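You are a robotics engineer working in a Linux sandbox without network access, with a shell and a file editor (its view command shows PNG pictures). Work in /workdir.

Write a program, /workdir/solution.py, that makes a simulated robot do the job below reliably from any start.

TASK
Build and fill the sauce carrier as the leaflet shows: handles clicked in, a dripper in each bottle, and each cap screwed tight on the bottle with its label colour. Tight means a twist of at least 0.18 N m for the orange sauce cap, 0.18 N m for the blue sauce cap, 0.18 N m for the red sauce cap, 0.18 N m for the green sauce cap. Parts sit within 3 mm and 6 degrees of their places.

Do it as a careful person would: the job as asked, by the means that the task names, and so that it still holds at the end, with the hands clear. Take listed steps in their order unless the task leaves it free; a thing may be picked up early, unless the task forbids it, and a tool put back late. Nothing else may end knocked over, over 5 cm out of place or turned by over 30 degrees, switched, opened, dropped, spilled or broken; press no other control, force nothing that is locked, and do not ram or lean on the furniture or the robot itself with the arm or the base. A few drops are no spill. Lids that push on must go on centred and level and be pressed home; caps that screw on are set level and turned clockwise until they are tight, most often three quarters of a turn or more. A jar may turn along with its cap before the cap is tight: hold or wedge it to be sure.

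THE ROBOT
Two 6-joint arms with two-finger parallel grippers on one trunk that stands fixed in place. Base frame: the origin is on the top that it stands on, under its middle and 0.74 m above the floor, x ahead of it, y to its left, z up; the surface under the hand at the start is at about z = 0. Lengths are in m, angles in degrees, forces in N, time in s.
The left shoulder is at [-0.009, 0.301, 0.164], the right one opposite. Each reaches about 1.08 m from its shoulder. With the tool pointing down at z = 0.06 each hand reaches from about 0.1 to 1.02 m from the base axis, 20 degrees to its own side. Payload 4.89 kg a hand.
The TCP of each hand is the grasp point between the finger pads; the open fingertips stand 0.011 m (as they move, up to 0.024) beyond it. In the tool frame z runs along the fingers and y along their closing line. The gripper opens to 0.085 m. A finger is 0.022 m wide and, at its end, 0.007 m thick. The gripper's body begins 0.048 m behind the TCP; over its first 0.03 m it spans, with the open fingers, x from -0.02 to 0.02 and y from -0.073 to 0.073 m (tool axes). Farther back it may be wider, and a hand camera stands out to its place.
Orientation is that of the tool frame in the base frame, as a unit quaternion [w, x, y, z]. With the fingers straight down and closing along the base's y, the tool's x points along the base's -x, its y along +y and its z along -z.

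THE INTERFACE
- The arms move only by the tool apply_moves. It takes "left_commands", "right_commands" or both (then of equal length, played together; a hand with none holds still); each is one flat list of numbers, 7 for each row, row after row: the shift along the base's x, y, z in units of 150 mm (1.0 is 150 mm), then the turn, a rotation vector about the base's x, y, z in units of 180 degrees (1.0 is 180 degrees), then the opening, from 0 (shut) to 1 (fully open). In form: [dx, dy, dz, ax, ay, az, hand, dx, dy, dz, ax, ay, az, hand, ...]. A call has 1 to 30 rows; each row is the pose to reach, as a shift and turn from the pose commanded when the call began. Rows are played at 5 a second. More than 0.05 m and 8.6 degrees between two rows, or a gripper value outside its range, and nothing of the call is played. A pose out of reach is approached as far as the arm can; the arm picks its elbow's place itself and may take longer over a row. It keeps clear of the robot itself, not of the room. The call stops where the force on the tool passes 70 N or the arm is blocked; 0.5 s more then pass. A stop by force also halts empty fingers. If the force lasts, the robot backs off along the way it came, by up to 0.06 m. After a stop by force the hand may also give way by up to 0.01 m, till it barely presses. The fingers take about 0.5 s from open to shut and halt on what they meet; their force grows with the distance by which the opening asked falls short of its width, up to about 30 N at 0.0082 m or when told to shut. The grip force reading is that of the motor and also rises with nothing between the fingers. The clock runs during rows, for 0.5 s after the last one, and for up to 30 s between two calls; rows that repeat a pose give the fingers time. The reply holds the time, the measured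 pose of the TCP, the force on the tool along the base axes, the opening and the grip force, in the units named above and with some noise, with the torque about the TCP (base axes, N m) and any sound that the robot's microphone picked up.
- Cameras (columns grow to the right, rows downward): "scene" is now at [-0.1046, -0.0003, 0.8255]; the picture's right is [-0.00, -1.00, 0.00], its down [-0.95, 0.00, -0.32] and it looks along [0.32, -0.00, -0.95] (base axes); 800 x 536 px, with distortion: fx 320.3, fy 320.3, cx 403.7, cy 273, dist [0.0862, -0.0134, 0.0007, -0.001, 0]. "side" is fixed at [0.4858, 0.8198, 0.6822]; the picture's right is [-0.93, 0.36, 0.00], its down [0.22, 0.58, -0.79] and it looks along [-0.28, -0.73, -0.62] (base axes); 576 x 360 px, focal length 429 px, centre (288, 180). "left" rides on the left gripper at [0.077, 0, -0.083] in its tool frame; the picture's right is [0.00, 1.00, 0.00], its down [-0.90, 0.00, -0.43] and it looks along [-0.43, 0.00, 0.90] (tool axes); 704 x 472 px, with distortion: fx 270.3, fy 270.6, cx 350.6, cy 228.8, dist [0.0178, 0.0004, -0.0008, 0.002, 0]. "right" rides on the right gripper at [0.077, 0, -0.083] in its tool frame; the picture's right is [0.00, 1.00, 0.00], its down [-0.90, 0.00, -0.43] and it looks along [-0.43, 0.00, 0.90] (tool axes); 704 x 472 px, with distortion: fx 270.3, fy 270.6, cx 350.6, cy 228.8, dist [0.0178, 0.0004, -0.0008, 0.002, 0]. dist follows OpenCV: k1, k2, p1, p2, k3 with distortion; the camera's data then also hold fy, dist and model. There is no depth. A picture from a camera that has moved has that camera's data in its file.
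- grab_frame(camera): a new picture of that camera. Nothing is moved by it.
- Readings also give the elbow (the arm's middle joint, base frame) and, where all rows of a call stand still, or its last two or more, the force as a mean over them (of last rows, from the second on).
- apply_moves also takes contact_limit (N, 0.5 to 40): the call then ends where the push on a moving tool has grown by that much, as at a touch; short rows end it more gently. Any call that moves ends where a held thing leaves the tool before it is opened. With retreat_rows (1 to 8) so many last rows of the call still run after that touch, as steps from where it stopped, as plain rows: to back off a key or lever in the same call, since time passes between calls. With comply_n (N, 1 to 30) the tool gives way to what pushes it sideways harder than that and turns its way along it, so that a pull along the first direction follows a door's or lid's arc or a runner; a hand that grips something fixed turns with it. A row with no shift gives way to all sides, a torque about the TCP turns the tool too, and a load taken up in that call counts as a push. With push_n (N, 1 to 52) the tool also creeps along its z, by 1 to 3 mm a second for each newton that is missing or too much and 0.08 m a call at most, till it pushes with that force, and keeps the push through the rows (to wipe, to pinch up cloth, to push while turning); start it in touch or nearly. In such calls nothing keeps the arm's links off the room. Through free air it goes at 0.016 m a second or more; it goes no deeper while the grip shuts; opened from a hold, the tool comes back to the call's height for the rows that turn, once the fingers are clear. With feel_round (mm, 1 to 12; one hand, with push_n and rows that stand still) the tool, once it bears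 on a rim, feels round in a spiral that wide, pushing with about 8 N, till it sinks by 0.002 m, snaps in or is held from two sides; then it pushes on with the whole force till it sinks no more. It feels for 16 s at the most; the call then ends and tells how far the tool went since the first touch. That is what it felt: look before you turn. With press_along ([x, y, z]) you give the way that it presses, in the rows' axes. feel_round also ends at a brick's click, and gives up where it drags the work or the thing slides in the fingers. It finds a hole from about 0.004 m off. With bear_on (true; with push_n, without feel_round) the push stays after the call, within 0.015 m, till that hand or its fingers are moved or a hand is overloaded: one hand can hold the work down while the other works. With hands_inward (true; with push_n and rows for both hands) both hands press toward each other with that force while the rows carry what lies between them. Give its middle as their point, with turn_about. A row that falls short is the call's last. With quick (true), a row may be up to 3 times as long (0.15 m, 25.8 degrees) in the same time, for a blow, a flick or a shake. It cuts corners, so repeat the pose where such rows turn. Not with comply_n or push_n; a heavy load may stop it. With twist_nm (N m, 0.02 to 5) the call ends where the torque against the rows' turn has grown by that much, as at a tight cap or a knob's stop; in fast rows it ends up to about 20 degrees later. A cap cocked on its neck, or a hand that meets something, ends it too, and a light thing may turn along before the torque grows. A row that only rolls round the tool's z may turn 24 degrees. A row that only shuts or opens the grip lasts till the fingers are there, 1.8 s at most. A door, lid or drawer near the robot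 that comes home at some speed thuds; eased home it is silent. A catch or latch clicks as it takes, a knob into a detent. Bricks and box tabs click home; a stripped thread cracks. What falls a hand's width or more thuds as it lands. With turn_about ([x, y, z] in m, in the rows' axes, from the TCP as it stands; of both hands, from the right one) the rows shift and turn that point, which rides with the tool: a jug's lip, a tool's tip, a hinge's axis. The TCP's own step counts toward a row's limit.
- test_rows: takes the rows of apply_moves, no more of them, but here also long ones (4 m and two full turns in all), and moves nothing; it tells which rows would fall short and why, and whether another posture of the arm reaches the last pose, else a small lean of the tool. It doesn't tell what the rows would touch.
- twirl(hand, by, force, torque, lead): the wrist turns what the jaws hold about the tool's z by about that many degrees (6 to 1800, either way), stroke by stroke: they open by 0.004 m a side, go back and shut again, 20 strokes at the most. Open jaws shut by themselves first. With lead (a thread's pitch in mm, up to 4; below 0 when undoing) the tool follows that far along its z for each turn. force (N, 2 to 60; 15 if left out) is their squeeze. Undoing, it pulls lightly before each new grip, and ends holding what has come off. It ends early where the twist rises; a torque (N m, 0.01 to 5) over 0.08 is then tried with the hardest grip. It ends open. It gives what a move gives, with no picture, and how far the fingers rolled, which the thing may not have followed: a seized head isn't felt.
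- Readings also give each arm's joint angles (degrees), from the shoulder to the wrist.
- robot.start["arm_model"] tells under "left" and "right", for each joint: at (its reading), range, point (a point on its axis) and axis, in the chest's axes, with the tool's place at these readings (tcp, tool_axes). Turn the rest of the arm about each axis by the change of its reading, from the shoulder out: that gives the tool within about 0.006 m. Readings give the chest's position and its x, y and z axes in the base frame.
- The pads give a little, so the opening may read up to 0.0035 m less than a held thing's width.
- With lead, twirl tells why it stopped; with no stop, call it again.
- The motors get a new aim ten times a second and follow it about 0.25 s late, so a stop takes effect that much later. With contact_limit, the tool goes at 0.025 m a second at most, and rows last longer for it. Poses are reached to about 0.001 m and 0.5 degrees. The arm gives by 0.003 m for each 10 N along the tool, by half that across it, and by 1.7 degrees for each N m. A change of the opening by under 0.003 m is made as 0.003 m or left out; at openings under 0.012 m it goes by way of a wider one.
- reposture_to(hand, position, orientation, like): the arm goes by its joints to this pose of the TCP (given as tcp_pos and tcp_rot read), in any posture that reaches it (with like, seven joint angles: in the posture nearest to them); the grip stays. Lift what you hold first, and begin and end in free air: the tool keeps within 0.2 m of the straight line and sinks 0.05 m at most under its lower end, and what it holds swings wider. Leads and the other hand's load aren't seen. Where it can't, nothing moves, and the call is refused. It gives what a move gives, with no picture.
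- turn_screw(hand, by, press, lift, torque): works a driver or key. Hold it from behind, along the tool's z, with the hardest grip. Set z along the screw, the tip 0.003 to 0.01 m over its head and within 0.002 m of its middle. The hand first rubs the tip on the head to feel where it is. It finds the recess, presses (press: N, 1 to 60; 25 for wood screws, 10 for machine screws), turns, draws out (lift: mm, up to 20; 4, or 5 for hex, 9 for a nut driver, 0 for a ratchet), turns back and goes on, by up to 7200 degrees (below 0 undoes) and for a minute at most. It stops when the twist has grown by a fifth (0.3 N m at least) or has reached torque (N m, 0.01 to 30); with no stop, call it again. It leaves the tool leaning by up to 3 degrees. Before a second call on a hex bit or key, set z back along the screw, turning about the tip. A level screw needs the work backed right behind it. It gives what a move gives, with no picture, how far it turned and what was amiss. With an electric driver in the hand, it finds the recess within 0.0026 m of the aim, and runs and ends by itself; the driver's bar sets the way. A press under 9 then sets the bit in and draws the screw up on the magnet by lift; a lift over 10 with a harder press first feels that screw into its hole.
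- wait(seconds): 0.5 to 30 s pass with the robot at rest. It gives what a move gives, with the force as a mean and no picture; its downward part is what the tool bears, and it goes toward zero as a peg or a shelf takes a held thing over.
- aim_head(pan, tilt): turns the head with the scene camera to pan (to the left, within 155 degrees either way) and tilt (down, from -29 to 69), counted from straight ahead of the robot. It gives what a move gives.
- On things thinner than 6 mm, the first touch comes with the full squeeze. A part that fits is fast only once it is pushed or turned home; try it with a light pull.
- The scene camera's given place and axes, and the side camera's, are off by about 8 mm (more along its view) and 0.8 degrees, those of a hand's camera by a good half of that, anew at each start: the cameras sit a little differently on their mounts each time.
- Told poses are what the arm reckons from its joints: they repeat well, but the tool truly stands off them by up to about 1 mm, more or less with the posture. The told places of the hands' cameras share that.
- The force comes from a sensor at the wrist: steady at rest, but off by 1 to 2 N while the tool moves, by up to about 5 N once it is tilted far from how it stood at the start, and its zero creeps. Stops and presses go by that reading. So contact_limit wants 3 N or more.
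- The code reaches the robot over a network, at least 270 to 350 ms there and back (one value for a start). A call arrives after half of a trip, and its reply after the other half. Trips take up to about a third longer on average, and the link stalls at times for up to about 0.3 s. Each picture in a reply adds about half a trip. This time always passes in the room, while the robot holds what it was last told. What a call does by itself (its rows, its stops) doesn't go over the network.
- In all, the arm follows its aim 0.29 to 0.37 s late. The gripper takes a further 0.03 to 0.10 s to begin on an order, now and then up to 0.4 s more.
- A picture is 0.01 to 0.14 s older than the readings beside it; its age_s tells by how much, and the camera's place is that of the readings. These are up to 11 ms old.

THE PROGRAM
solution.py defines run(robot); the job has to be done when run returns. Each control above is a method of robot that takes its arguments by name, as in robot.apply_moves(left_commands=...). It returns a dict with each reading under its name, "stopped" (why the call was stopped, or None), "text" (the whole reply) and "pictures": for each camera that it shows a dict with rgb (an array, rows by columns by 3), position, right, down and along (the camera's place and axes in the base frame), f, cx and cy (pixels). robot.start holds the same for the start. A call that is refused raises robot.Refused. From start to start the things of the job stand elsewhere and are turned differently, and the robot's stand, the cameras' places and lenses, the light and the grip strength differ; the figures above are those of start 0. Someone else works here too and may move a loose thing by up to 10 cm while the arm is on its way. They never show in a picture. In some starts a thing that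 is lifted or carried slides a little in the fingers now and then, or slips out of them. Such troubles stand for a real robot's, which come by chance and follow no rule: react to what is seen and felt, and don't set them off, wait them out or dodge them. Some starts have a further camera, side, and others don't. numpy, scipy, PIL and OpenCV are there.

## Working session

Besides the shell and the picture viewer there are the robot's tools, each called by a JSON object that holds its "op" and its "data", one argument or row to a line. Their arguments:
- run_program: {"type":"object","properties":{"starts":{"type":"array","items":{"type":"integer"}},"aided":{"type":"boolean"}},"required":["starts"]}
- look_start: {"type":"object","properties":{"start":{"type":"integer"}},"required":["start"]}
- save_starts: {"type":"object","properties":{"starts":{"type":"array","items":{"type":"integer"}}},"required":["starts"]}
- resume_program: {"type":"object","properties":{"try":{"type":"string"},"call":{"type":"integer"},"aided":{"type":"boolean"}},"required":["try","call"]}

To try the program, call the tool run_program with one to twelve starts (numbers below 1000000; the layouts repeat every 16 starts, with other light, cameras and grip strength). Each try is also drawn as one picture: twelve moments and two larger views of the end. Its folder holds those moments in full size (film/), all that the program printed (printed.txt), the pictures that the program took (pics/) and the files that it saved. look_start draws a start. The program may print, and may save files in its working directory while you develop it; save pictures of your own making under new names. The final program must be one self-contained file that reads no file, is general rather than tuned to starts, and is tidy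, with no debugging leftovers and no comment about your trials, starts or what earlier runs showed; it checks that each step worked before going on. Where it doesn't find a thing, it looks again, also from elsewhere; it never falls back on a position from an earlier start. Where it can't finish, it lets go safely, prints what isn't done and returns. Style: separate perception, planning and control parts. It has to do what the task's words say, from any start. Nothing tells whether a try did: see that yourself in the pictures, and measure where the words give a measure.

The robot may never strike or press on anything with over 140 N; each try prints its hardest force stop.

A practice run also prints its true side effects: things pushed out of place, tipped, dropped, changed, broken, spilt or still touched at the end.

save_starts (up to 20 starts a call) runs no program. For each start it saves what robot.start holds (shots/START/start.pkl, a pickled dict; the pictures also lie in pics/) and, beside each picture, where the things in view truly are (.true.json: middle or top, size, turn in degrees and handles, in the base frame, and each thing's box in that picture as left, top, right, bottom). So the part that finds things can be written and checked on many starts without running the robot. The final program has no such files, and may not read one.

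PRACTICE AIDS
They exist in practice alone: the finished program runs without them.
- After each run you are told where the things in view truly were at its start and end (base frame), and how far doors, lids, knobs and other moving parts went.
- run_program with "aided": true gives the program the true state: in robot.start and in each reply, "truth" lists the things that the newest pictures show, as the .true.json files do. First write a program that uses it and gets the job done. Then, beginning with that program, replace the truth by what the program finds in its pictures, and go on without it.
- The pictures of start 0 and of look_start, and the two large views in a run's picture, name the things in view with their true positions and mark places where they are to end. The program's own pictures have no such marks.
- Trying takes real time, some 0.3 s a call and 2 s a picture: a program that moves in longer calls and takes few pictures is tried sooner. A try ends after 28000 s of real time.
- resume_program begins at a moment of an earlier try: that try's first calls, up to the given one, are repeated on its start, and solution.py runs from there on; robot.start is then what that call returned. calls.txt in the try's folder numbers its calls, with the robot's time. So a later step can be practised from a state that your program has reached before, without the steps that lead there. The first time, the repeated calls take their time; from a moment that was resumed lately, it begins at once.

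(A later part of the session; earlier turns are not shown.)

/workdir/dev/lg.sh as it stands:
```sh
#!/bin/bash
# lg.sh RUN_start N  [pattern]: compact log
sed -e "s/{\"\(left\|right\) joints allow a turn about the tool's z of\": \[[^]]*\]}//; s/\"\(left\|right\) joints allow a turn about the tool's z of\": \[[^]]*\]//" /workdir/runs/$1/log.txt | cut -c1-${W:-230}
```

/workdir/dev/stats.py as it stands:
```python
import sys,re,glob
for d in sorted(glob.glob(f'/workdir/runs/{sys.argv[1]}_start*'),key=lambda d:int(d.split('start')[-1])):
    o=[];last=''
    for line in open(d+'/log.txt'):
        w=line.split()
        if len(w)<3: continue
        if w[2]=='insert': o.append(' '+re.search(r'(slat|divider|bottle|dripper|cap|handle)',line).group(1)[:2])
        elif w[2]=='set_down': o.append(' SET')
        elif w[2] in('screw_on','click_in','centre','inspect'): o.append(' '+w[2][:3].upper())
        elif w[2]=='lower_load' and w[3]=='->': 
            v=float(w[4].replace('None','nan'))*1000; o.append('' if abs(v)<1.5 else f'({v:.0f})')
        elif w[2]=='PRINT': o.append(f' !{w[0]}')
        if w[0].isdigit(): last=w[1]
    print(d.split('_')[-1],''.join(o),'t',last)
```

{"op": "run_program", "data": {
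  "starts": [16,18,36,21,22,25,26,28,31,24,23,29],
  "aided": true
}}

```text
start 16: the program ran to its end; ended at 1500 s after 672 calls; force stops 0; side effects: none; picture: runs/019_start16/film.png
truly, at the start (base frame, m): sauce carrier base middle [0.23, -0.019, 0.036], turned -34.0 degrees; notched side slat middle [0.406, 0.3, 0.032], turned -90.0 degrees; notched side slat middle [0.348, 0.3, 0.032], turned -90.0 degrees; divider middle [0.286, 0.388, 0.032], turned -90.0 degrees; divider middle [0.286, 0.3, 0.032], turned -90.0 degrees; divider middle [0.286, 0.212, 0.032], turned -90.0 degrees; comeback sauce bottle middle [0.25, -0.36, 0.075], turned -90.0 degrees; white dripper middle [0.39, -0.21, 0.015], turned -90.0 degrees; ranch sauce bottle middle [0.39, -0.36, 0.075], turned -90.0 degrees; white dripper middle [0.32, -0.21, 0.015], turned -90.0 degrees; hot pepper sauce bottle middle [-0.048, -0.181, 0.023], turned 44.0 degrees; white dripper middle [0.25, -0.21, 0.015], turned -90.0 degrees; green tomato sauce bottle middle [0.32, -0.36, 0.075], turned -90.0 degrees; white dripper middle [0.18, -0.21, 0.015], turned -90.0 degrees; wire carrier handle middle [0.206, 0.36, 0.041], turned 0.0 degrees; wire carrier handle middle [0.206, 0.241, 0.041], turned 0.0 degrees
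truly, at the end (base frame, m): sauce carrier base middle [0.229, -0.022, 0.036], turned -48.0 degrees; notched side slat middle [0.252, -0.001, 0.04], turned -48.0 degrees; notched side slat middle [0.206, -0.043, 0.04], turned -48.0 degrees; divider middle [0.267, -0.064, 0.04], turned -138.0 degrees; divider middle [0.191, 0.021, 0.04], turned -138.0 degrees; divider middle [0.228, -0.022, 0.04], turned -138.0 degrees; comeback sauce bottle middle [0.173, 0.042, 0.083], turned -125.0 degrees; white dripper middle [0.173, 0.042, 0.156], turned -177.0 degrees; ranch sauce bottle middle [0.209, 0.0, 0.083], turned -140.0 degrees; white dripper middle [0.209, -0.001, 0.156], turned 180.0 degrees; hot pepper sauce bottle middle [0.247, -0.042, 0.083], turned 30.0 degrees; white dripper middle [0.248, -0.042, 0.156], turned 174.0 degrees; green tomato sauce bottle middle [0.286, -0.084, 0.083], turned -155.0 degrees; white dripper middle [0.286, -0.084, 0.156], turned 158.0 degrees; wire carrier handle middle [0.315, -0.117, 0.089], turned -48.0 degrees; wire carrier handle middle [0.143, 0.073, 0.089], turned 132.0 degrees
535 Setback: the fingers did not close on the cap.
672 The carrier is built and filled.
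calls 672 sim 1499 cpu 150

start 18: the program ran to its end; ended at 353 s after 146 calls; force stops 0; side effects: none; picture: runs/019_start18/film.png
truly, at the start (base frame, m): sauce carrier base middle [0.309, 0.59, 0.036], turned -91.0 degrees; notched side slat middle [0.405, 0.9, 0.032], turned -90.0 degrees; notched side slat middle [0.347, 0.9, 0.032], turned -90.0 degrees; divider middle [0.285, 0.988, 0.032], turned -90.0 degrees; divider middle [0.285, 0.9, 0.032], turned -90.0 degrees; divider middle [0.285, 0.812, 0.032], turned -90.0 degrees; comeback sauce bottle middle [0.251, 0.24, 0.075], turned -90.0 degrees; white dripper middle [0.391, 0.389, 0.015], turned -90.0 degrees; ranch sauce bottle middle [0.391, 0.239, 0.075], turned -90.0 degrees; white dripper middle [0.321, 0.39, 0.015], turned -90.0 degrees; hot pepper sauce bottle middle [0.039, 0.13, 0.023], turned 169.0 degrees; green tomato sauce bottle middle [0.321, 0.24, 0.075], turned -90.0 degrees; white dripper middle [0.181, 0.39, 0.015], turned -90.0 degrees; wire carrier handle middle [0.205, 0.96, 0.041], turned 0.0 degrees; wire carrier handle middle [0.205, 0.84, 0.041], turned 0.0 degrees; orange sauce cap middle [0.321, 0.315, 0.019], turned -90.0 degrees
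truly, at the end (base frame, m): sauce carrier base middle [0.308, 0.591, 0.036], turned -91.0 degrees; notched side slat middle [0.405, 0.9, 0.032], turned -90.0 degrees; notched side slat middle [0.277, 0.595, 0.069], turned -91.0 degrees; divider middle [0.285, 0.988, 0.032], turned -90.0 degrees; divider middle [0.285, 0.9, 0.032], turned -90.0 degrees; divider middle [0.285, 0.812, 0.032], turned -90.0 degrees; comeback sauce bottle middle [0.251, 0.24, 0.075], turned -90.0 degrees; white dripper middle [0.391, 0.389, 0.015], turned -90.0 degrees; ranch sauce bottle middle [0.391, 0.239, 0.075], turned -90.0 degrees; white dripper middle [0.321, 0.39, 0.015], turned -90.0 degrees; hot pepper sauce bottle middle [0.039, 0.13, 0.023], turned 169.0 degrees; white dripper middle [0.251, 0.39, 0.015], turned -90.0 degrees; green tomato sauce bottle middle [0.321, 0.24, 0.075], turned -90.0 degrees; white dripper middle [0.181, 0.39, 0.015], turned -90.0 degrees; wire carrier handle middle [0.205, 0.96, 0.041], turned 0.0 degrees; wire carrier handle middle [0.205, 0.84, 0.041], turned 0.0 degrees
40 Trying another viewpoint: the left arm has no free way.
112 Setback: the slat sticks short of its place.
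118 Setback: the slat sticks short of its place.
124 Setback: the slat sticks short of its place.
134 Setback: the slat sticks short of its place.
144 Setback: the slat sticks short of its place.
144 Setback: no hand can bring the slat.
144 Setback: no hand can bring the slat.
144 Setback: no hand can bring the slat.
144 Setback: no hand can bring the slat.
144 Setback: no hand can bring the slat.
146 Not done: slat, slat, divider, divider, divider, orange bottle, blue bottle, red bottle, green bottle, orange 
calls 146 sim 352 cpu 72

start 36: the program ran to its end; ended at 705 s after 337 calls; force stops 0; side effects: none; picture: runs/019_start36/film.png
truly, at the start (base frame, m): sauce carrier base middle [0.237, 0.013, 0.036], turned 163.0 degrees; notched side slat middle [0.406, 0.3, 0.032], turned -90.0 degrees; notched side slat middle [0.348, 0.3, 0.032], turned -90.0 degrees; divider middle [0.286, 0.388, 0.032], turned -90.0 degrees; divider middle [0.286, 0.3, 0.032], turned -90.0 degrees; divider middle [0.286, 0.212, 0.032], turned -90.0 degrees; comeback sauce bottle middle [0.25, -0.36, 0.075], turned -90.0 degrees; white dripper middle [0.39, -0.179, 0.014], turned 52.0 degrees; ranch sauce bottle middle [0.39, -0.36, 0.075], turned -90.0 degrees; white dripper middle [0.301, -0.176, 0.015], turned -125.0 degrees; hot pepper sauce bottle middle [0.369, -0.212, 0.026], turned 108.0 degrees; white dripper middle [0.25, -0.21, 0.015], turned -90.0 degrees; green tomato sauce bottle middle [0.32, -0.36, 0.075], turned -90.0 degrees; white dripper middle [0.18, -0.21, 0.015], turned -90.0 degrees; wire carrier handle middle [0.206, 0.36, 0.041], turned 0.0 degrees; wire carrier handle middle [0.206, 0.24, 0.041], turned 0.0 degrees
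truly, at the end (base frame, m): sauce carrier base middle [0.25, 0.01, 0.036], turned 150.0 degrees; notched side slat middle [0.235, -0.017, 0.04], turned -30.0 degrees; notched side slat middle [0.265, 0.036, 0.04], turned -30.0 degrees; divider middle [0.2, 0.037, 0.04], turned 60.0 degrees; divider middle [0.3, -0.019, 0.04], turned -120.0 degrees; divider middle [0.25, 0.01, 0.04], turned -120.0 degrees; comeback sauce bottle middle [0.322, -0.033, 0.083], turned -29.0 degrees; white dripper middle [0.39, -0.179, 0.014], turned 62.0 degrees; ranch sauce bottle middle [0.274, -0.006, 0.083], turned -29.0 degrees; white dripper middle [0.322, -0.033, 0.156], turned -110.0 degrees; hot pepper sauce bottle middle [0.226, 0.023, 0.083], turned -159.0 degrees; white dripper middle [0.274, -0.006, 0.156], turned -60.0 degrees; green tomato sauce bottle middle [0.175, 0.053, 0.083], turned -12.0 degrees; white dripper middle [0.226, 0.023, 0.156], turned -56.0 degrees; wire carrier handle middle [0.206, 0.36, 0.041], turned 0.0 degrees; wire carrier handle middle [0.206, 0.24, 0.041], turned 0.0 degrees
333 Setback: no hand can bring the green dripper.
333 Setback: no hand can bring the green dripper.
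333 Setback: no hand can bring the green dripper.
333 Setback: no hand can bring the green dripper.
333 Setback: no hand can bring the green dripper.
337 Not done: green dripper, orange cap, blue cap, red cap, green cap, handle, handle.
calls 337 sim 705 cpu 109

start 21: the program ran to its end; ended at 689 s after 402 calls; force stops 0; side effects: none; picture: runs/019_start21/film.png
truly, at the start (base frame, m): sauce carrier base middle [0.32, 0.119, 0.036], turned -20.0 degrees; notched side slat middle [0.455, 0.45, 0.032], turned -90.0 degrees; notched side slat middle [0.397, 0.45, 0.032], turned -90.0 degrees; divider middle [0.335, 0.538, 0.032], turned -90.0 degrees; divider middle [0.335, 0.45, 0.032], turned -90.0 degrees; divider middle [0.335, 0.362, 0.032], turned -90.0 degrees; comeback sauce bottle middle [0.3, -0.21, 0.075], turned -90.0 degrees; white dripper middle [0.44, -0.06, 0.015], turned -90.0 degrees; ranch sauce bottle middle [0.44, -0.21, 0.075], turned -90.0 degrees; white dripper middle [0.37, -0.06, 0.015], turned -90.0 degrees; hot pepper sauce bottle middle [0.095, -0.091, 0.071], turned 65.0 degrees; white dripper middle [0.3, -0.06, 0.015], turned -90.0 degrees; green tomato sauce bottle middle [0.37, -0.21, 0.075], turned -90.0 degrees; white dripper middle [0.23, -0.06, 0.015], turned -90.0 degrees; wire carrier handle middle [0.255, 0.51, 0.041], turned 0.0 degrees; wire carrier handle middle [0.255, 0.39, 0.041], turned 0.0 degrees
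truly, at the end (base frame, m): sauce carrier base middle [0.324, 0.14, 0.036], turned -18.0 degrees; notched side slat middle [0.314, 0.111, 0.04], turned 162.0 degrees; notched side slat middle [0.335, 0.169, 0.069], turned 163.0 degrees; divider middle [0.335, 0.538, 0.032], turned -90.0 degrees; divider middle [0.335, 0.451, 0.032], turned -90.0 degrees; divider middle [0.334, 0.364, 0.037], turned -89.0 degrees; comeback sauce bottle middle [0.3, -0.21, 0.075], turned -90.0 degrees; white dripper middle [0.44, -0.06, 0.015], turned -90.0 degrees; ranch sauce bottle middle [0.44, -0.21, 0.075], turned -90.0 degrees; white dripper middle [0.37, -0.06, 0.015], turned -90.0 degrees; hot pepper sauce bottle middle [0.095, -0.091, 0.071], turned 65.0 degrees; white dripper middle [0.3, -0.06, 0.015], turned -90.0 degrees; green tomato sauce bottle middle [0.37, -0.21, 0.075], turned -90.0 degrees; white dripper middle [0.23, -0.06, 0.015], turned -90.0 degrees; wire carrier handle middle [0.255, 0.51, 0.041], turned 0.0 degrees; wire carrier handle middle [0.255, 0.39, 0.041], turned 0.0 degrees
79 Setback: the slat sticks short of its place.
85 Setback: the slat sticks short of its place.
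95 Setback: the slat sticks short of its place.
101 Setback: the slat sticks short of its place.
107 Setback: the slat sticks short of its place.
240 Setback: the divider does not go down into its place.
267 Setback: the base is not where it was.
294 Setback: the base is not where it was.
331 Setback: the base is not where it was.
352 Setback: the base is not where it was.
397 Setback: the divider can't be set down.
402 Not done: slat, divider, divider, divider, orange bottle, blue bottle, red bottle, green bottle, orange drippe
calls 402 sim 689 cpu 57

start 22: the program ran to its end; ended at 585 s after 263 calls; force stops 0; side effects: none; picture: runs/019_start22/film.png
truly, at the start (base frame, m): sauce carrier base middle [0.304, 0.518, 0.036], turned -158.0 degrees; notched side slat middle [0.454, 0.843, 0.032], turned -91.0 degrees; notched side slat middle [0.396, 0.843, 0.032], turned -91.0 degrees; divider middle [0.335, 0.932, 0.032], turned -91.0 degrees; divider middle [0.334, 0.844, 0.032], turned -91.0 degrees; divider middle [0.333, 0.756, 0.032], turned -91.0 degrees; comeback sauce bottle middle [0.3, 0.19, 0.075], turned -90.0 degrees; white dripper middle [0.44, 0.34, 0.015], turned -90.0 degrees; ranch sauce bottle middle [0.44, 0.19, 0.075], turned -90.0 degrees; white dripper middle [0.37, 0.34, 0.015], turned -90.0 degrees; hot pepper sauce bottle middle [0.243, 0.105, 0.071], turned -89.0 degrees; white dripper middle [0.3, 0.34, 0.015], turned -90.0 degrees; green tomato sauce bottle middle [0.37, 0.19, 0.075], turned -90.0 degrees; white dripper middle [0.23, 0.34, 0.015], turned -90.0 degrees; wire carrier handle middle [0.255, 0.905, 0.041], turned -1.0 degrees; wire carrier handle middle [0.253, 0.785, 0.041], turned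 -1.0 degrees
truly, at the end (base frame, m): sauce carrier base middle [0.275, 0.611, 0.036], turned 162.0 degrees; notched side slat middle [0.266, 0.582, 0.04], turned -18.0 degrees; notched side slat middle [0.285, 0.64, 0.04], turned -18.0 degrees; divider middle [0.221, 0.628, 0.04], turned -109.0 degrees; divider middle [0.329, 0.592, 0.04], turned -109.0 degrees; divider middle [0.275, 0.612, 0.04], turned -108.0 degrees; comeback sauce bottle middle [0.358, 0.585, 0.083], turned -22.0 degrees; white dripper middle [0.44, 0.34, 0.015], turned -90.0 degrees; ranch sauce bottle middle [0.44, 0.19, 0.075], turned -90.0 degrees; white dripper middle [0.37, 0.34, 0.015], turned -90.0 degrees; hot pepper sauce bottle middle [0.249, 0.62, 0.083], turned 28.0 degrees; white dripper middle [0.3, 0.34, 0.015], turned -90.0 degrees; green tomato sauce bottle middle [0.304, 0.602, 0.083], turned -3.0 degrees; white dripper middle [0.23, 0.34, 0.015], turned -90.0 degrees; wire carrier handle middle [0.255, 0.905, 0.041], turned -1.0 degrees; wire carrier handle middle [0.253, 0.785, 0.041], turned -1.0 degrees
47 Setback: the base is not where it was.
213 Setback: the bottle slipped out of the fingers.
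262 Setback: no hand can bring the green bottle.
262 Setback: no hand can bring the green bottle.
262 Setback: no hand can bring the green bottle.
262 Setback: no hand can bring the green bottle.
262 Setback: no hand can bring the green bottle.
263 Not done: green bottle, orange dripper, blue dripper, red dripper, green dripper, orange cap, blue cap, red ca
calls 263 sim 585 cpu 131

start 25: the program ran to its end; ended at 2012 s after 1111 calls; force stops 0; side effects: none; picture: runs/019_start25/film.png
truly, at the start (base frame, m): sauce carrier base middle [0.309, 0.582, 0.036], turned 18.0 degrees; notched side slat middle [0.455, 0.85, 0.032], turned -90.0 degrees; notched side slat middle [0.397, 0.85, 0.032], turned -90.0 degrees; divider middle [0.335, 0.938, 0.032], turned -90.0 degrees; divider middle [0.335, 0.85, 0.032], turned -90.0 degrees; divider middle [0.335, 0.762, 0.032], turned -90.0 degrees; comeback sauce bottle middle [0.3, 0.19, 0.075], turned -90.0 degrees; white dripper middle [0.44, 0.34, 0.015], turned -90.0 degrees; ranch sauce bottle middle [0.44, 0.19, 0.075], turned -90.0 degrees; white dripper middle [0.37, 0.34, 0.015], turned -90.0 degrees; hot pepper sauce bottle middle [0.1, 0.165, 0.071], turned 31.0 degrees; white dripper middle [0.3, 0.34, 0.015], turned -90.0 degrees; green tomato sauce bottle middle [0.37, 0.19, 0.075], turned -90.0 degrees; white dripper middle [0.23, 0.34, 0.015], turned -90.0 degrees; wire carrier handle middle [0.255, 0.91, 0.041], turned 0.0 degrees; wire carrier handle middle [0.255, 0.79, 0.041], turned 0.0 degrees
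truly, at the end (base frame, m): sauce carrier base middle [0.339, 0.588, 0.036], turned 5.0 degrees; notched side slat middle [0.336, 0.618, 0.04], turned -175.0 degrees; notched side slat middle [0.341, 0.557, 0.04], turned 5.0 degrees; divider middle [0.394, 0.594, 0.04], turned -85.0 degrees; divider middle [0.282, 0.583, 0.04], turned -85.0 degrees; divider middle [0.338, 0.588, 0.04], turned -85.0 degrees; comeback sauce bottle middle [0.254, 0.58, 0.083], turned -107.0 degrees; white dripper middle [0.254, 0.58, 0.156], turned -151.0 degrees; ranch sauce bottle middle [0.31, 0.585, 0.083], turned -130.0 degrees; white dripper middle [0.311, 0.586, 0.156], turned -157.0 degrees; hot pepper sauce bottle middle [0.366, 0.59, 0.083], turned 12.0 degrees; white dripper middle [0.367, 0.59, 0.156], turned -168.0 degrees; green tomato sauce bottle middle [0.424, 0.594, 0.083], turned -146.0 degrees; wire carrier handle middle [0.249, 0.906, 0.051], turned -7.0 degrees; wire carrier handle middle [0.467, 0.599, 0.089], turned 5.0 degrees; orange sauce cap middle [0.254, 0.58, 0.155], turned 22.0 degrees
252 Setback: the fingers did not close on the dripper.
858 Setback: the handle does not go down into its place.
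904 Setback: the handle can't be set down.
948 Setback: the handle can't be set down.
1002 Setback: the handle can't be set down.
1052 Setback: the handle can't be set down.
1106 Setback: the handle can't be set down.
1111 Not done: handle.
calls 1111 sim 2012 cpu 189

start 26: the program ran to its end; ended at 1617 s after 741 calls; force stops 0; side effects: none; picture: runs/019_start26/film.png
truly, at the start (base frame, m): sauce carrier base middle [0.333, 0.497, 0.036], turned -111.0 degrees; notched side slat middle [0.405, 0.8, 0.032], turned -90.0 degrees; notched side slat middle [0.347, 0.8, 0.032], turned -90.0 degrees; divider middle [0.285, 0.888, 0.032], turned -90.0 degrees; divider middle [0.285, 0.8, 0.032], turned -90.0 degrees; divider middle [0.285, 0.712, 0.032], turned -90.0 degrees; comeback sauce bottle middle [0.25, 0.14, 0.075], turned -90.0 degrees; white dripper middle [0.39, 0.29, 0.015], turned -90.0 degrees; ranch sauce bottle middle [0.39, 0.14, 0.075], turned -90.0 degrees; white dripper middle [0.32, 0.29, 0.015], turned -90.0 degrees; hot pepper sauce bottle middle [0.079, 0.103, 0.071], turned -165.0 degrees; white dripper middle [0.25, 0.29, 0.015], turned -90.0 degrees; green tomato sauce bottle middle [0.32, 0.14, 0.075], turned -90.0 degrees; white dripper middle [0.18, 0.29, 0.015], turned -90.0 degrees; wire carrier handle middle [0.205, 0.86, 0.041], turned 0.0 degrees; wire carrier handle middle [0.205, 0.74, 0.041], turned 0.0 degrees
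truly, at the end (base frame, m): sauce carrier base middle [0.334, 0.498, 0.036], turned -111.0 degrees; notched side slat middle [0.304, 0.509, 0.04], turned -111.0 degrees; notched side slat middle [0.362, 0.486, 0.04], turned -111.0 degrees; divider middle [0.332, 0.497, 0.04], turned 159.0 degrees; divider middle [0.313, 0.444, 0.04], turned 159.0 degrees; divider middle [0.353, 0.551, 0.04], turned 159.0 degrees; comeback sauce bottle middle [0.365, 0.577, 0.083], turned -128.0 degrees; white dripper middle [0.304, 0.419, 0.156], turned -176.0 degrees; ranch sauce bottle middle [0.345, 0.524, 0.083], turned -143.0 degrees; white dripper middle [0.344, 0.524, 0.156], turned -176.0 degrees; hot pepper sauce bottle middle [0.324, 0.472, 0.083], turned 169.0 degrees; white dripper middle [0.365, 0.577, 0.156], turned -171.0 degrees; green tomato sauce bottle middle [0.303, 0.419, 0.083], turned -159.0 degrees; white dripper middle [0.324, 0.472, 0.156], turned 169.0 degrees; wire carrier handle middle [0.288, 0.379, 0.089], turned -112.0 degrees; wire carrier handle middle [0.379, 0.618, 0.089], turned 69.0 degrees
741 The carrier is built and filled.
calls 741 sim 1617 cpu 140

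start 28: the program ran to its end; ended at 1393 s after 689 calls; force stops 0; side effects: none; picture: runs/019_start28/film.png
truly, at the start (base frame, m): sauce carrier base middle [0.331, 0.283, 0.036], turned 178.0 degrees; notched side slat middle [0.455, 0.65, 0.032], turned -90.0 degrees; notched side slat middle [0.397, 0.65, 0.032], turned -90.0 degrees; divider middle [0.335, 0.738, 0.032], turned -90.0 degrees; divider middle [0.335, 0.65, 0.032], turned -90.0 degrees; divider middle [0.335, 0.562, 0.032], turned -90.0 degrees; comeback sauce bottle middle [0.3, -0.01, 0.075], turned -90.0 degrees; white dripper middle [0.44, 0.14, 0.015], turned -90.0 degrees; ranch sauce bottle middle [0.44, -0.01, 0.075], turned -90.0 degrees; white dripper middle [0.37, 0.14, 0.015], turned -90.0 degrees; hot pepper sauce bottle middle [0.126, -0.041, 0.071], turned 172.0 degrees; white dripper middle [0.3, 0.14, 0.015], turned -90.0 degrees; green tomato sauce bottle middle [0.37, -0.01, 0.075], turned -90.0 degrees; white dripper middle [0.23, 0.14, 0.015], turned -90.0 degrees; wire carrier handle middle [0.255, 0.71, 0.041], turned 0.0 degrees; wire carrier handle middle [0.255, 0.59, 0.041], turned 0.0 degrees
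truly, at the end (base frame, m): sauce carrier base middle [0.329, 0.27, 0.036], turned -168.0 degrees; notched side slat middle [0.335, 0.24, 0.04], turned -168.0 degrees; notched side slat middle [0.323, 0.3, 0.04], turned -168.0 degrees; divider middle [0.273, 0.258, 0.04], turned -78.0 degrees; divider middle [0.384, 0.282, 0.04], turned -78.0 degrees; divider middle [0.329, 0.269, 0.04], turned -78.0 degrees; comeback sauce bottle middle [0.412, 0.287, 0.083], turned -171.0 degrees; white dripper middle [0.244, 0.252, 0.156], turned 169.0 degrees; ranch sauce bottle middle [0.356, 0.276, 0.083], turned 173.0 degrees; white dripper middle [0.411, 0.287, 0.156], turned 180.0 degrees; hot pepper sauce bottle middle [0.3, 0.265, 0.083], turned 108.0 degrees; white dripper middle [0.356, 0.276, 0.156], turned 171.0 degrees; green tomato sauce bottle middle [0.245, 0.252, 0.083], turned 179.0 degrees; white dripper middle [0.3, 0.265, 0.156], turned 176.0 degrees; wire carrier handle middle [0.204, 0.243, 0.089], turned -169.0 degrees; wire carrier handle middle [0.454, 0.295, 0.089], turned -169.0 degrees
689 The carrier is built and filled.
calls 689 sim 1392 cpu 132

start 31: the program ran to its end; ended at 1361 s after 623 calls; force stops 0; side effects: none; picture: runs/019_start31/film.png
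truly, at the start (base frame, m): sauce carrier base middle [0.306, 0.252, 0.036], turned -24.0 degrees; notched side slat middle [0.455, 0.55, 0.032], turned -90.0 degrees; notched side slat middle [0.397, 0.55, 0.032], turned -90.0 degrees; divider middle [0.335, 0.638, 0.032], turned -90.0 degrees; divider middle [0.335, 0.55, 0.032], turned -90.0 degrees; divider middle [0.335, 0.462, 0.032], turned -90.0 degrees; comeback sauce bottle middle [0.3, -0.11, 0.075], turned -90.0 degrees; white dripper middle [0.44, 0.04, 0.015], turned -90.0 degrees; ranch sauce bottle middle [0.44, -0.11, 0.075], turned -90.0 degrees; white dripper middle [0.37, 0.04, 0.015], turned -90.0 degrees; hot pepper sauce bottle middle [0.06, -0.105, 0.071], turned -103.0 degrees; white dripper middle [0.3, 0.04, 0.015], turned -90.0 degrees; green tomato sauce bottle middle [0.37, -0.11, 0.075], turned -90.0 degrees; white dripper middle [0.23, 0.04, 0.015], turned -90.0 degrees; wire carrier handle middle [0.255, 0.61, 0.041], turned 0.0 degrees; wire carrier handle middle [0.255, 0.49, 0.041], turned 0.0 degrees
truly, at the end (base frame, m): sauce carrier base middle [0.321, 0.21, 0.036], turned -11.0 degrees; notched side slat middle [0.326, 0.24, 0.04], turned 169.0 degrees; notched side slat middle [0.314, 0.18, 0.04], turned 169.0 degrees; divider middle [0.263, 0.221, 0.04], turned -101.0 degrees; divider middle [0.32, 0.21, 0.04], turned -101.0 degrees; divider middle [0.376, 0.2, 0.04], turned -101.0 degrees; comeback sauce bottle middle [0.237, 0.227, 0.083], turned -177.0 degrees; white dripper middle [0.348, 0.205, 0.156], turned 170.0 degrees; ranch sauce bottle middle [0.291, 0.215, 0.083], turned 166.0 degrees; white dripper middle [0.405, 0.194, 0.156], turned 167.0 degrees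; hot pepper sauce bottle middle [0.348, 0.205, 0.083], turned -161.0 degrees; white dripper middle [0.238, 0.226, 0.156], turned 168.0 degrees; green tomato sauce bottle middle [0.405, 0.194, 0.083], turned -180.0 degrees; white dripper middle [0.291, 0.216, 0.156], turned -168.0 degrees; wire carrier handle middle [0.195, 0.234, 0.089], turned -10.0 degrees; wire carrier handle middle [0.447, 0.186, 0.089], turned -10.0 degrees
623 The carrier is built and filled.
calls 623 sim 1361 cpu 191

start 24: the program ran to its end; ended at 1345 s after 601 calls; force stops 0; side effects: none; picture: runs/019_start24/film.png
truly, at the start (base frame, m): sauce carrier base middle [0.348, 0.253, 0.036], turned -131.0 degrees; notched side slat middle [0.455, 0.55, 0.032], turned -90.0 degrees; notched side slat middle [0.397, 0.55, 0.032], turned -90.0 degrees; divider middle [0.335, 0.638, 0.032], turned -90.0 degrees; divider middle [0.335, 0.55, 0.032], turned -90.0 degrees; divider middle [0.335, 0.462, 0.032], turned -90.0 degrees; comeback sauce bottle middle [0.3, -0.11, 0.075], turned -90.0 degrees; white dripper middle [0.44, 0.04, 0.015], turned -90.0 degrees; ranch sauce bottle middle [0.44, -0.11, 0.075], turned -90.0 degrees; white dripper middle [0.37, 0.04, 0.015], turned -90.0 degrees; hot pepper sauce bottle middle [0.149, -0.14, 0.071], turned -116.0 degrees; white dripper middle [0.3, 0.04, 0.015], turned -90.0 degrees; green tomato sauce bottle middle [0.37, -0.11, 0.075], turned -90.0 degrees; white dripper middle [0.23, 0.04, 0.015], turned -90.0 degrees; wire carrier handle middle [0.255, 0.61, 0.041], turned 0.0 degrees; wire carrier handle middle [0.255, 0.49, 0.041], turned 0.0 degrees
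truly, at the end (base frame, m): sauce carrier base middle [0.35, 0.253, 0.036], turned -132.0 degrees; notched side slat middle [0.373, 0.232, 0.04], turned -132.0 degrees; notched side slat middle [0.327, 0.273, 0.04], turned -132.0 degrees; divider middle [0.312, 0.21, 0.04], turned 138.0 degrees; divider middle [0.388, 0.294, 0.04], turned 138.0 degrees; divider middle [0.35, 0.252, 0.04], turned 138.0 degrees; comeback sauce bottle middle [0.407, 0.315, 0.083], turned -151.0 degrees; white dripper middle [0.407, 0.315, 0.156], turned 178.0 degrees; ranch sauce bottle middle [0.371, 0.273, 0.083], turned -179.0 degrees; white dripper middle [0.37, 0.273, 0.156], turned -180.0 degrees; hot pepper sauce bottle middle [0.332, 0.232, 0.083], turned -173.0 degrees; green tomato sauce bottle middle [0.294, 0.189, 0.083], turned -174.0 degrees; white dripper middle [0.294, 0.189, 0.156], turned -178.0 degrees; wire carrier handle middle [0.265, 0.157, 0.089], turned -132.0 degrees; wire carrier handle middle [0.435, 0.349, 0.089], turned 49.0 degrees; orange sauce cap middle [0.407, 0.315, 0.155], turned -9.0 degrees
601 The carrier is built and filled.
calls 601 sim 1345 cpu 126

start 23: the program ran to its end; ended at 1544 s after 755 calls; force stops 0; side effects: none; picture: runs/019_start23/film.png
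truly, at the start (base frame, m): sauce carrier base middle [0.312, 0.162, 0.036], turned -180.0 degrees; notched side slat middle [0.455, 0.45, 0.032], turned -90.0 degrees; notched side slat middle [0.397, 0.45, 0.032], turned -90.0 degrees; divider middle [0.335, 0.538, 0.032], turned -90.0 degrees; divider middle [0.335, 0.45, 0.032], turned -90.0 degrees; divider middle [0.335, 0.362, 0.032], turned -90.0 degrees; comeback sauce bottle middle [0.3, -0.21, 0.075], turned -90.0 degrees; white dripper middle [0.44, -0.06, 0.015], turned -90.0 degrees; ranch sauce bottle middle [0.44, -0.21, 0.075], turned -90.0 degrees; white dripper middle [0.37, -0.06, 0.015], turned -90.0 degrees; hot pepper sauce bottle middle [0.045, -0.095, 0.071], turned 179.0 degrees; white dripper middle [0.3, -0.06, 0.015], turned -90.0 degrees; green tomato sauce bottle middle [0.37, -0.21, 0.075], turned -90.0 degrees; white dripper middle [0.23, -0.06, 0.015], turned -90.0 degrees; wire carrier handle middle [0.255, 0.51, 0.041], turned 0.0 degrees; wire carrier handle middle [0.255, 0.39, 0.041], turned 0.0 degrees
truly, at the end (base frame, m): sauce carrier base middle [0.314, 0.164, 0.036], turned 180.0 degrees; notched side slat middle [0.314, 0.134, 0.04], turned 180.0 degrees; notched side slat middle [0.314, 0.195, 0.04], turned 180.0 degrees; divider middle [0.257, 0.165, 0.04], turned -90.0 degrees; divider middle [0.314, 0.165, 0.04], turned -90.0 degrees; divider middle [0.371, 0.164, 0.04], turned -90.0 degrees; comeback sauce bottle middle [0.399, 0.165, 0.083], turned 161.0 degrees; white dripper middle [0.286, 0.166, 0.156], turned 164.0 degrees; ranch sauce bottle middle [0.342, 0.165, 0.083], turned 179.0 degrees; white dripper middle [0.229, 0.163, 0.156], turned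 174.0 degrees; hot pepper sauce bottle middle [0.286, 0.166, 0.083], turned 29.0 degrees; white dripper middle [0.4, 0.165, 0.156], turned 135.0 degrees; green tomato sauce bottle middle [0.23, 0.164, 0.083], turned -164.0 degrees; white dripper middle [0.342, 0.164, 0.156], turned 148.0 degrees; wire carrier handle middle [0.186, 0.164, 0.089], turned 180.0 degrees; wire carrier handle middle [0.442, 0.164, 0.089], turned 0.0 degrees
105 Setback: the divider slipped out of the fingers.
346 Setback: the dripper is not where it was.
455 Setback: the cap took a twist of only 0.16 N m.
755 The carrier is built and filled.
calls 755 sim 1544 cpu 173

start 29: the program ran to its end; ended at 2164 s after 1204 calls; force stops 0; side effects: none; picture: runs/019_start29/film.png
truly, at the start (base frame, m): sauce carrier base middle [0.316, 0.139, 0.036], turned 163.0 degrees; notched side slat middle [0.455, 0.45, 0.032], turned -90.0 degrees; notched side slat middle [0.397, 0.45, 0.032], turned -90.0 degrees; divider middle [0.335, 0.538, 0.032], turned -90.0 degrees; divider middle [0.335, 0.45, 0.032], turned -90.0 degrees; divider middle [0.335, 0.362, 0.032], turned -90.0 degrees; comeback sauce bottle middle [0.3, -0.21, 0.075], turned -90.0 degrees; white dripper middle [0.44, -0.06, 0.015], turned -90.0 degrees; ranch sauce bottle middle [0.44, -0.21, 0.075], turned -90.0 degrees; white dripper middle [0.37, -0.06, 0.015], turned -90.0 degrees; hot pepper sauce bottle middle [0.12, -0.088, 0.071], turned 171.0 degrees; white dripper middle [0.3, -0.06, 0.015], turned -90.0 degrees; green tomato sauce bottle middle [0.37, -0.21, 0.075], turned -90.0 degrees; white dripper middle [0.23, -0.06, 0.015], turned -90.0 degrees; wire carrier handle middle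 [0.255, 0.51, 0.041], turned 0.0 degrees; wire carrier handle middle [0.255, 0.39, 0.041], turned 0.0 degrees
truly, at the end (base frame, m): sauce carrier base middle [0.317, 0.139, 0.036], turned 163.0 degrees; notched side slat middle [0.327, 0.169, 0.04], turned -17.0 degrees; notched side slat middle [0.309, 0.11, 0.04], turned 163.0 degrees; divider middle [0.263, 0.156, 0.04], turned -107.0 degrees; divider middle [0.372, 0.122, 0.04], turned -107.0 degrees; divider middle [0.318, 0.139, 0.04], turned -107.0 degrees; comeback sauce bottle middle [0.398, 0.114, 0.083], turned 168.0 degrees; white dripper middle [0.234, 0.163, 0.156], turned 154.0 degrees; ranch sauce bottle middle [0.345, 0.132, 0.083], turned 178.0 degrees; white dripper middle [0.29, 0.146, 0.156], turned 164.0 degrees; hot pepper sauce bottle middle [0.29, 0.147, 0.083], turned 92.0 degrees; white dripper middle [0.345, 0.131, 0.156], turned 178.0 degrees; green tomato sauce bottle middle [0.234, 0.163, 0.083], turned 177.0 degrees; white dripper middle [0.398, 0.115, 0.156], turned 148.0 degrees; wire carrier handle middle [0.258, 0.517, 0.05], turned -7.0 degrees; wire carrier handle middle [0.44, 0.102, 0.089], turned -17.0 degrees
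712 Setback: the handle does not go down into its place.
962 Setback: the handle does not go down into its place.
1013 Setback: the handle can't be set down.
1063 Setback: the handle can't be set down.
1104 Setback: the handle can't be set down.
1150 Setback: the handle can't be set down.
1200 Setback: the handle can't be set down.
1204 Not done: handle.
calls 1204 sim 2164 cpu 152
```

```bash
cd /workdir; dev/lg.sh 019_start18 | grep -v "route\|update" | awk '$1>=52 && $1<=112' | cut -c1-200 | grep -v "n1  p\|n2  p\|n3  p" | head -70
```

```text
55 191   mv l n5  p[347.2 899.4 120.8] w6.1 F[-0.4 -0.3 -1.1] T[ 0.04 -0.06  0.  ] 
55 191 insert left slat(0, -30.65, 12) [ 0. -0.  0.]
56 191   inhand slat [0. 0. 0. 0. 0. 0.] sup0.75 true-est[-0.   1.6  0. ] yaw-90.0 tilt0
58 197   mv l n9  p[277.1 590.2 150.1] w6.1 F[ 0.4  0.1 -0.6] T[0.   0.05 0.01] 
59 197   inhand slat [0. 0. 0. 0. 0. 0.] sup0.72 true-est[0.8 1.7 0.7] yaw-91.0 tilt0
59 197   closeup True < base [308.1 589.8   0. ] y-90.8 up1.00 loose> moved[-0.69  0.45 -0.09] sup0.68 true-est[ 0.9  0.2 -0. ] yaw-91.0 tilt0 cpu0.2
60 200 lower_load left [277.5 590.3  12. ] 0.0630
61 202   mv l n4 {'contact_limit': 5} p[276.8 591.5 131.2] w6.1 F[ 0.  -0.1  0.2] T[0.02 0.   0.  ] 
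66 210   mv l n21 {'contact_limit': 5} p[277.7 590.8 114.8] w6.1 F[ 0.1  0.1 -0.8] T[0.   0.   0.02] {'stopped': 'stopped in row 11 (left hand): touch l', 'stopped in row 11 (left hand)': "touch lies 
66 210   lower_load -> 0.0465 cpu0.0
67 211 lower_load left [278.  590.8  12. ] 0.0495
68 212   mv l n2 {'contact_limit': 5} p[277.8 592.4 118.3] w6.1 F[-0.3  0.  -0.9] T[ 0.03 -0.05  0.  ] 
73 220   mv l n18 {'contact_limit': 5} p[278.3 591.1 109.3] w6.1 F[-0.1 -0.6  0.7] T[0.11 0.   0.03] {'stopped': 'stopped in row 8 (left hand): touch li', 'stopped in row 8 (left hand)': "touch lies o
73 220   lower_load -> 0.0410 cpu0.0
74 221 lower_load left [276.9 590.8  12. ] 0.0440
75 222   mv l n2 {'contact_limit': 5} p[276.4 591.8 112.6] w6.1 F[ 0.1 -0.3 -1. ] T[ 0.05 -0.01  0.03] 
80 229   mv l n16 {'contact_limit': 5} p[276.3 591.6 106.9] w6.1 F[-0.1  0.7 -0.3] T[ 0.12 -0.03  0.03] {'stopped': 'stopped in row 6 (left hand): touch li', 'stopped in row 6 (left hand)': "touch lie
80 229   lower_load -> 0.0386 cpu0.0
81 230 lower_load left [276.9 589.7  12. ] 0.0416
82 232   mv l n2 {'contact_limit': 5} p[277.1 591.  109.8] w6.1 F[ 0.  -0.1 -1. ] T[ 0.03 -0.05  0.05] 
87 239   mv l n30 {'contact_limit': 5} p[276.9 591.2 103.5] w6.1 F[-0.1  0.  -0.9] T[ 0.02 -0.01  0.01] {'stopped': 'stopped in row 7 (left hand): touch li', 'stopped in row 7 (left hand)': "touch lie
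87 239   lower_load -> 0.0352 cpu0.0
88 240 lower_load left [278.  589.7  12. ] 0.0382
89 242   mv l n2 {'contact_limit': 5} p[277.8 590.6 107. ] w6.1 F[-1.6  0.6 -1. ] T[ 0.02 -0.01 -0.13] 
90 244   mv l n29 {'contact_limit': 5} p[278.  591.4 102.8] w6.1 F[-0.5 -0.1 -0.4] T[ 0.06 -0.04 -0.02] {'stopped': 'stopped in row 5 (left hand): touch li', 'stopped in row 5 (left hand)': "touch lie
90 244   lower_load -> 0.0345 cpu0.0
92 247   mv l n5  p[278.4 590.  172.9] w19.9 F[-0.3 -0.2 -0.7] T[ 0.03 -0.03  0.  ] 
92 247 press_home slat(0, -30.65, 12)
92 247 stand_before left < slat [277.5 590.3  46.5] y89.2 up1.00 fitted> [ 0.   0.  79.1] 0
95 253   mv l n9 {'contact_limit': 6} p[277.1 590.2 136.2] w0.0 F[-0.4 -0.4  0.3] T[ 0.08 -0.08  0.03] 
100 261   mv l n27 {'contact_limit': 5} p[277.6 590.  122.8] w0.0 F[ 0.  -0.4  1.1] T[ 0.05 -0.03  0.02] {'stopped': 'stopped in row 10 (left hand): touch l', 'stopped in row 10 (left hand)': "touch l
101 264   mv l n8 {'push_n': 15, 'press_along': [0, 0, -1]} p[277.7 590.1 122.6] w0.0 F[-2.3 -4.6 13.9] T[ 0.11 -0.01  0.03] 
102 266   mv l n5  p[277.2 589.5 187.2] w0.0 F[ 0.1 -0.2 -1. ] T[0.04 0.01 0.01] 
102 266 stand_before left < slat [277.5 590.3  43.5] y89.2 up1.00 fitted> [ 0.   0.  79.1] 0
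105 272   mv l n10 {'contact_limit': 6} p[277.6 590.6 132.3] w0.0 F[-0.5 -0.2  0.4] T[ 0.02 -0.07  0.03] 
110 279   mv l n25 {'contact_limit': 5} p[277.4 589.9 122.6] w0.0 F[-0.3 -0.1  0.7] T[ 0.   -0.04  0.03] {'stopped': 'stopped in row 8 (left hand): touch li', 'stopped in row 8 (left hand)': "touch li
111 282   mv l n8 {'push_n': 15, 'press_along': [0, 0, -1]} p[277.6 589.8 122.3] w0.0 F[-2.8 -4.7 16.6] T[ 0.02 -0.03  0.04] 
112 284   mv l n5  p[277.4 589.8 186.4] w0.0 F[-0.1  0.  -1.3] T[ 0.01 -0.03  0.01] 
112 284 PRINT Setback: the slat sticks short of its place.
112 284 recover 
112 284 press_home slat(0, -30.65, 12)
112 284 stand_before left < slat [277.5 590.3  43.5] y89.2 up1.00 fitted> [ 0.   0.  79.1] 0
```

```bash
cd /workdir; python dev/stats.py 019 | cut -c1-330; python dev/slides.py 019 | cut -c1-150 | head -30
```

```text
start16  sl sl di di di bo bo SET bo bo dr dr dr dr ca SCR CEN ca SCR CEN ca SCR CEN !535 ca SCR CEN ha CLI ha CLI !672 t 1499
start18  !40 sl(46)(41)(39)(35)(34) !112 !118 !124 !134 !144 !144 !144 !144 !144 !144 !146 t 352
start21  sl sl(56)(29) !79 !85 !95 !101 !107 di(56)(55)(55)(55)(56)(55)(55)(55)(55)(55)(55)(56)(55)(56)(55)(55)(55)(55)(55)(55)(55) !240 SET di !267 SET di !294 SET(16)(16)(6) di !331 SET di !352 SET(15)(15)(13)(15)(15)(15)(15) !397 !402 t 689
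start22  sl !47 SET sl sl di di di bo(4) !213 bo bo !262 !262 !262 !262 !262 !263 t 585
start23  sl(56)(54)(22) sl !105 di di(3) di bo(3) bo bo bo dr dr !346 dr dr ca SCR !455 SCR CEN ca(-4) SCR CEN ca SCR CEN ca SCR CEN ha CLI ha CLI !755 t 1544
start24  sl sl di di di bo bo bo bo dr dr dr dr ca SCR CEN ca SCR CEN ca SCR CEN ca SCR CEN ha CLI ha CLI !601 t 1345
start25  sl sl di di di bo bo bo bo !252 dr dr dr dr ca SCR CEN ca(nan)(-12) SCR CEN ca(8)(8) SCR CEN ca(-2) SCR CEN ha CLI ha(20)(20)(21)(20)(20)(21)(20)(20)(21)(21)(20)(20)(21)(20)(21)(20)(20)(20)(20)(20)(20) !858 SET(18)(18)(18)(18)(18)(17)(18) !904 SET(17)(17)(17)(17)(17)(17)(17) !948 SET(17)(17)(17)(17)(17)(17)(17) !1002 SE
start26  sl sl di di di bo bo bo(3) bo SET dr dr SET dr(3)(3)(3) dr ca SCR CEN ca SCR CEN ca SCR CEN ca SCR CEN ha CLI ha CLI !741 t 1617
start28  sl sl di di di bo bo bo bo dr dr dr dr ca SCR CEN ca SCR CEN ca SCR CEN ca SCR CEN ha CLI ha CLI !689 t 1392
start29  sl sl di di di bo bo bo bo(4) dr dr dr dr ca SCR CEN ca SCR CEN ca SCR CEN ca SCR CEN ha(21)(20)(20)(20)(20)(20)(20)(21)(21)(21)(21)(20)(21)(20)(20)(21)(21)(20)(20)(20)(20) !712 SET(16)(17)(17)(18)(17)(2) ha(18)(18)(19)(18) CLI ha(21)(20)(21)(20)(20)(21)(20)(20)(20)(20)(20)(20)(20)(20)(20)(20)(20)(20)(20)(20)(20) !962 S
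start31  sl sl di di di bo bo bo bo dr dr dr dr ca SCR CEN ca SCR CEN ca SCR CEN ca SCR CEN ha CLI ha CLI !623 t 1361
start36  sl sl(-9) di(30)(30) di di bo bo SET(-4) bo bo(3) dr dr dr !333 !333 !333 !333 !333 !337 t 705
019_start16 sl.. sl.. di.. di.. di.. bo.. bo.. bo[212:-0.4,0.5,0.5,t90]. bo.. bo.. dr.. dr.. dr.. dr.. ca ca ca ca ha.. ha..
019_start18 sl.[59:-1.7,-0.8,-0.7,t0]
019_start21 sl.. sl.. di.. di.. di.. di.. di.[352:-0.0,-0.0,4.7,t0]
019_start22 sl.. sl.[76:0.7,-0.6,4.8,t0] sl.[99:0.7,-0.6,8.1,t0] di.. di.. di.. bo.[184:-0.2,0.4,3.7,t0] bo.. bo..
019_start23 sl.. sl.. di.. di.. di.. bo.[194:-6.4,-0.4,2.1,t2] bo.. bo.. bo.. dr.. dr.. dr.. dr.. ca ca ca ca ha.. ha..
019_start24 sl.. sl.. di.. di.. di.. bo.. bo.. bo.. bo.. dr.. dr.. dr.. dr.. ca ca ca ca ha.. ha..
019_start25 sl.. sl.[72:-0.4,1.6,-0.6,t0] di.[92:0.3,-0.5,7.1,t0] di.. di.. bo.. bo.. bo.. bo.. dr.. dr.. dr.. dr.. ca ca ca ca ha.. ha.[720:0.3,-0.6,
019_start26 sl.[47:-0.4,-0.3,4.1,t1] sl.. di.. di.. di.. bo.. bo.. bo.. bo.. dr.. dr.. dr.. dr.. dr[352:-0.9,-0.1,2.8,t0][355:-1.0,0.0,3.1,t1] dr.. ca
019_start28 sl.. sl.. di.. di.. di.. bo.. bo.. bo.. bo.. dr.. dr.. dr.. dr.. ca. ca ca ca ha.. ha..
019_start29 sl.. sl.. di.. di.. di.. bo.. bo.. bo.. bo.[208:-0.3,-0.2,3.5,t0] dr.. dr.. dr.. dr.. ca ca ca ca ha.[582:-0.4,-0.7,2.0,t0] ha.. ha.[824:0
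019_start31 sl.. sl.. di.. di.. di.. bo.. bo.. bo.. bo.. dr.. dr.. dr.. dr.. ca[337:-1.7,-0.1,1.2,t0] ca. ca ca ha.. ha..
019_start36 sl.. sl.[66:0.9,0.2,5.6,t0] di.. di.. di.. bo.. bo.. bo[210:-4.4,-0.6,-2.0,t90][213:-3.6,0.1,-2.1,t0] bo.. bo.[257:-0.3,0.7,3.4,t0] dr.. d
```

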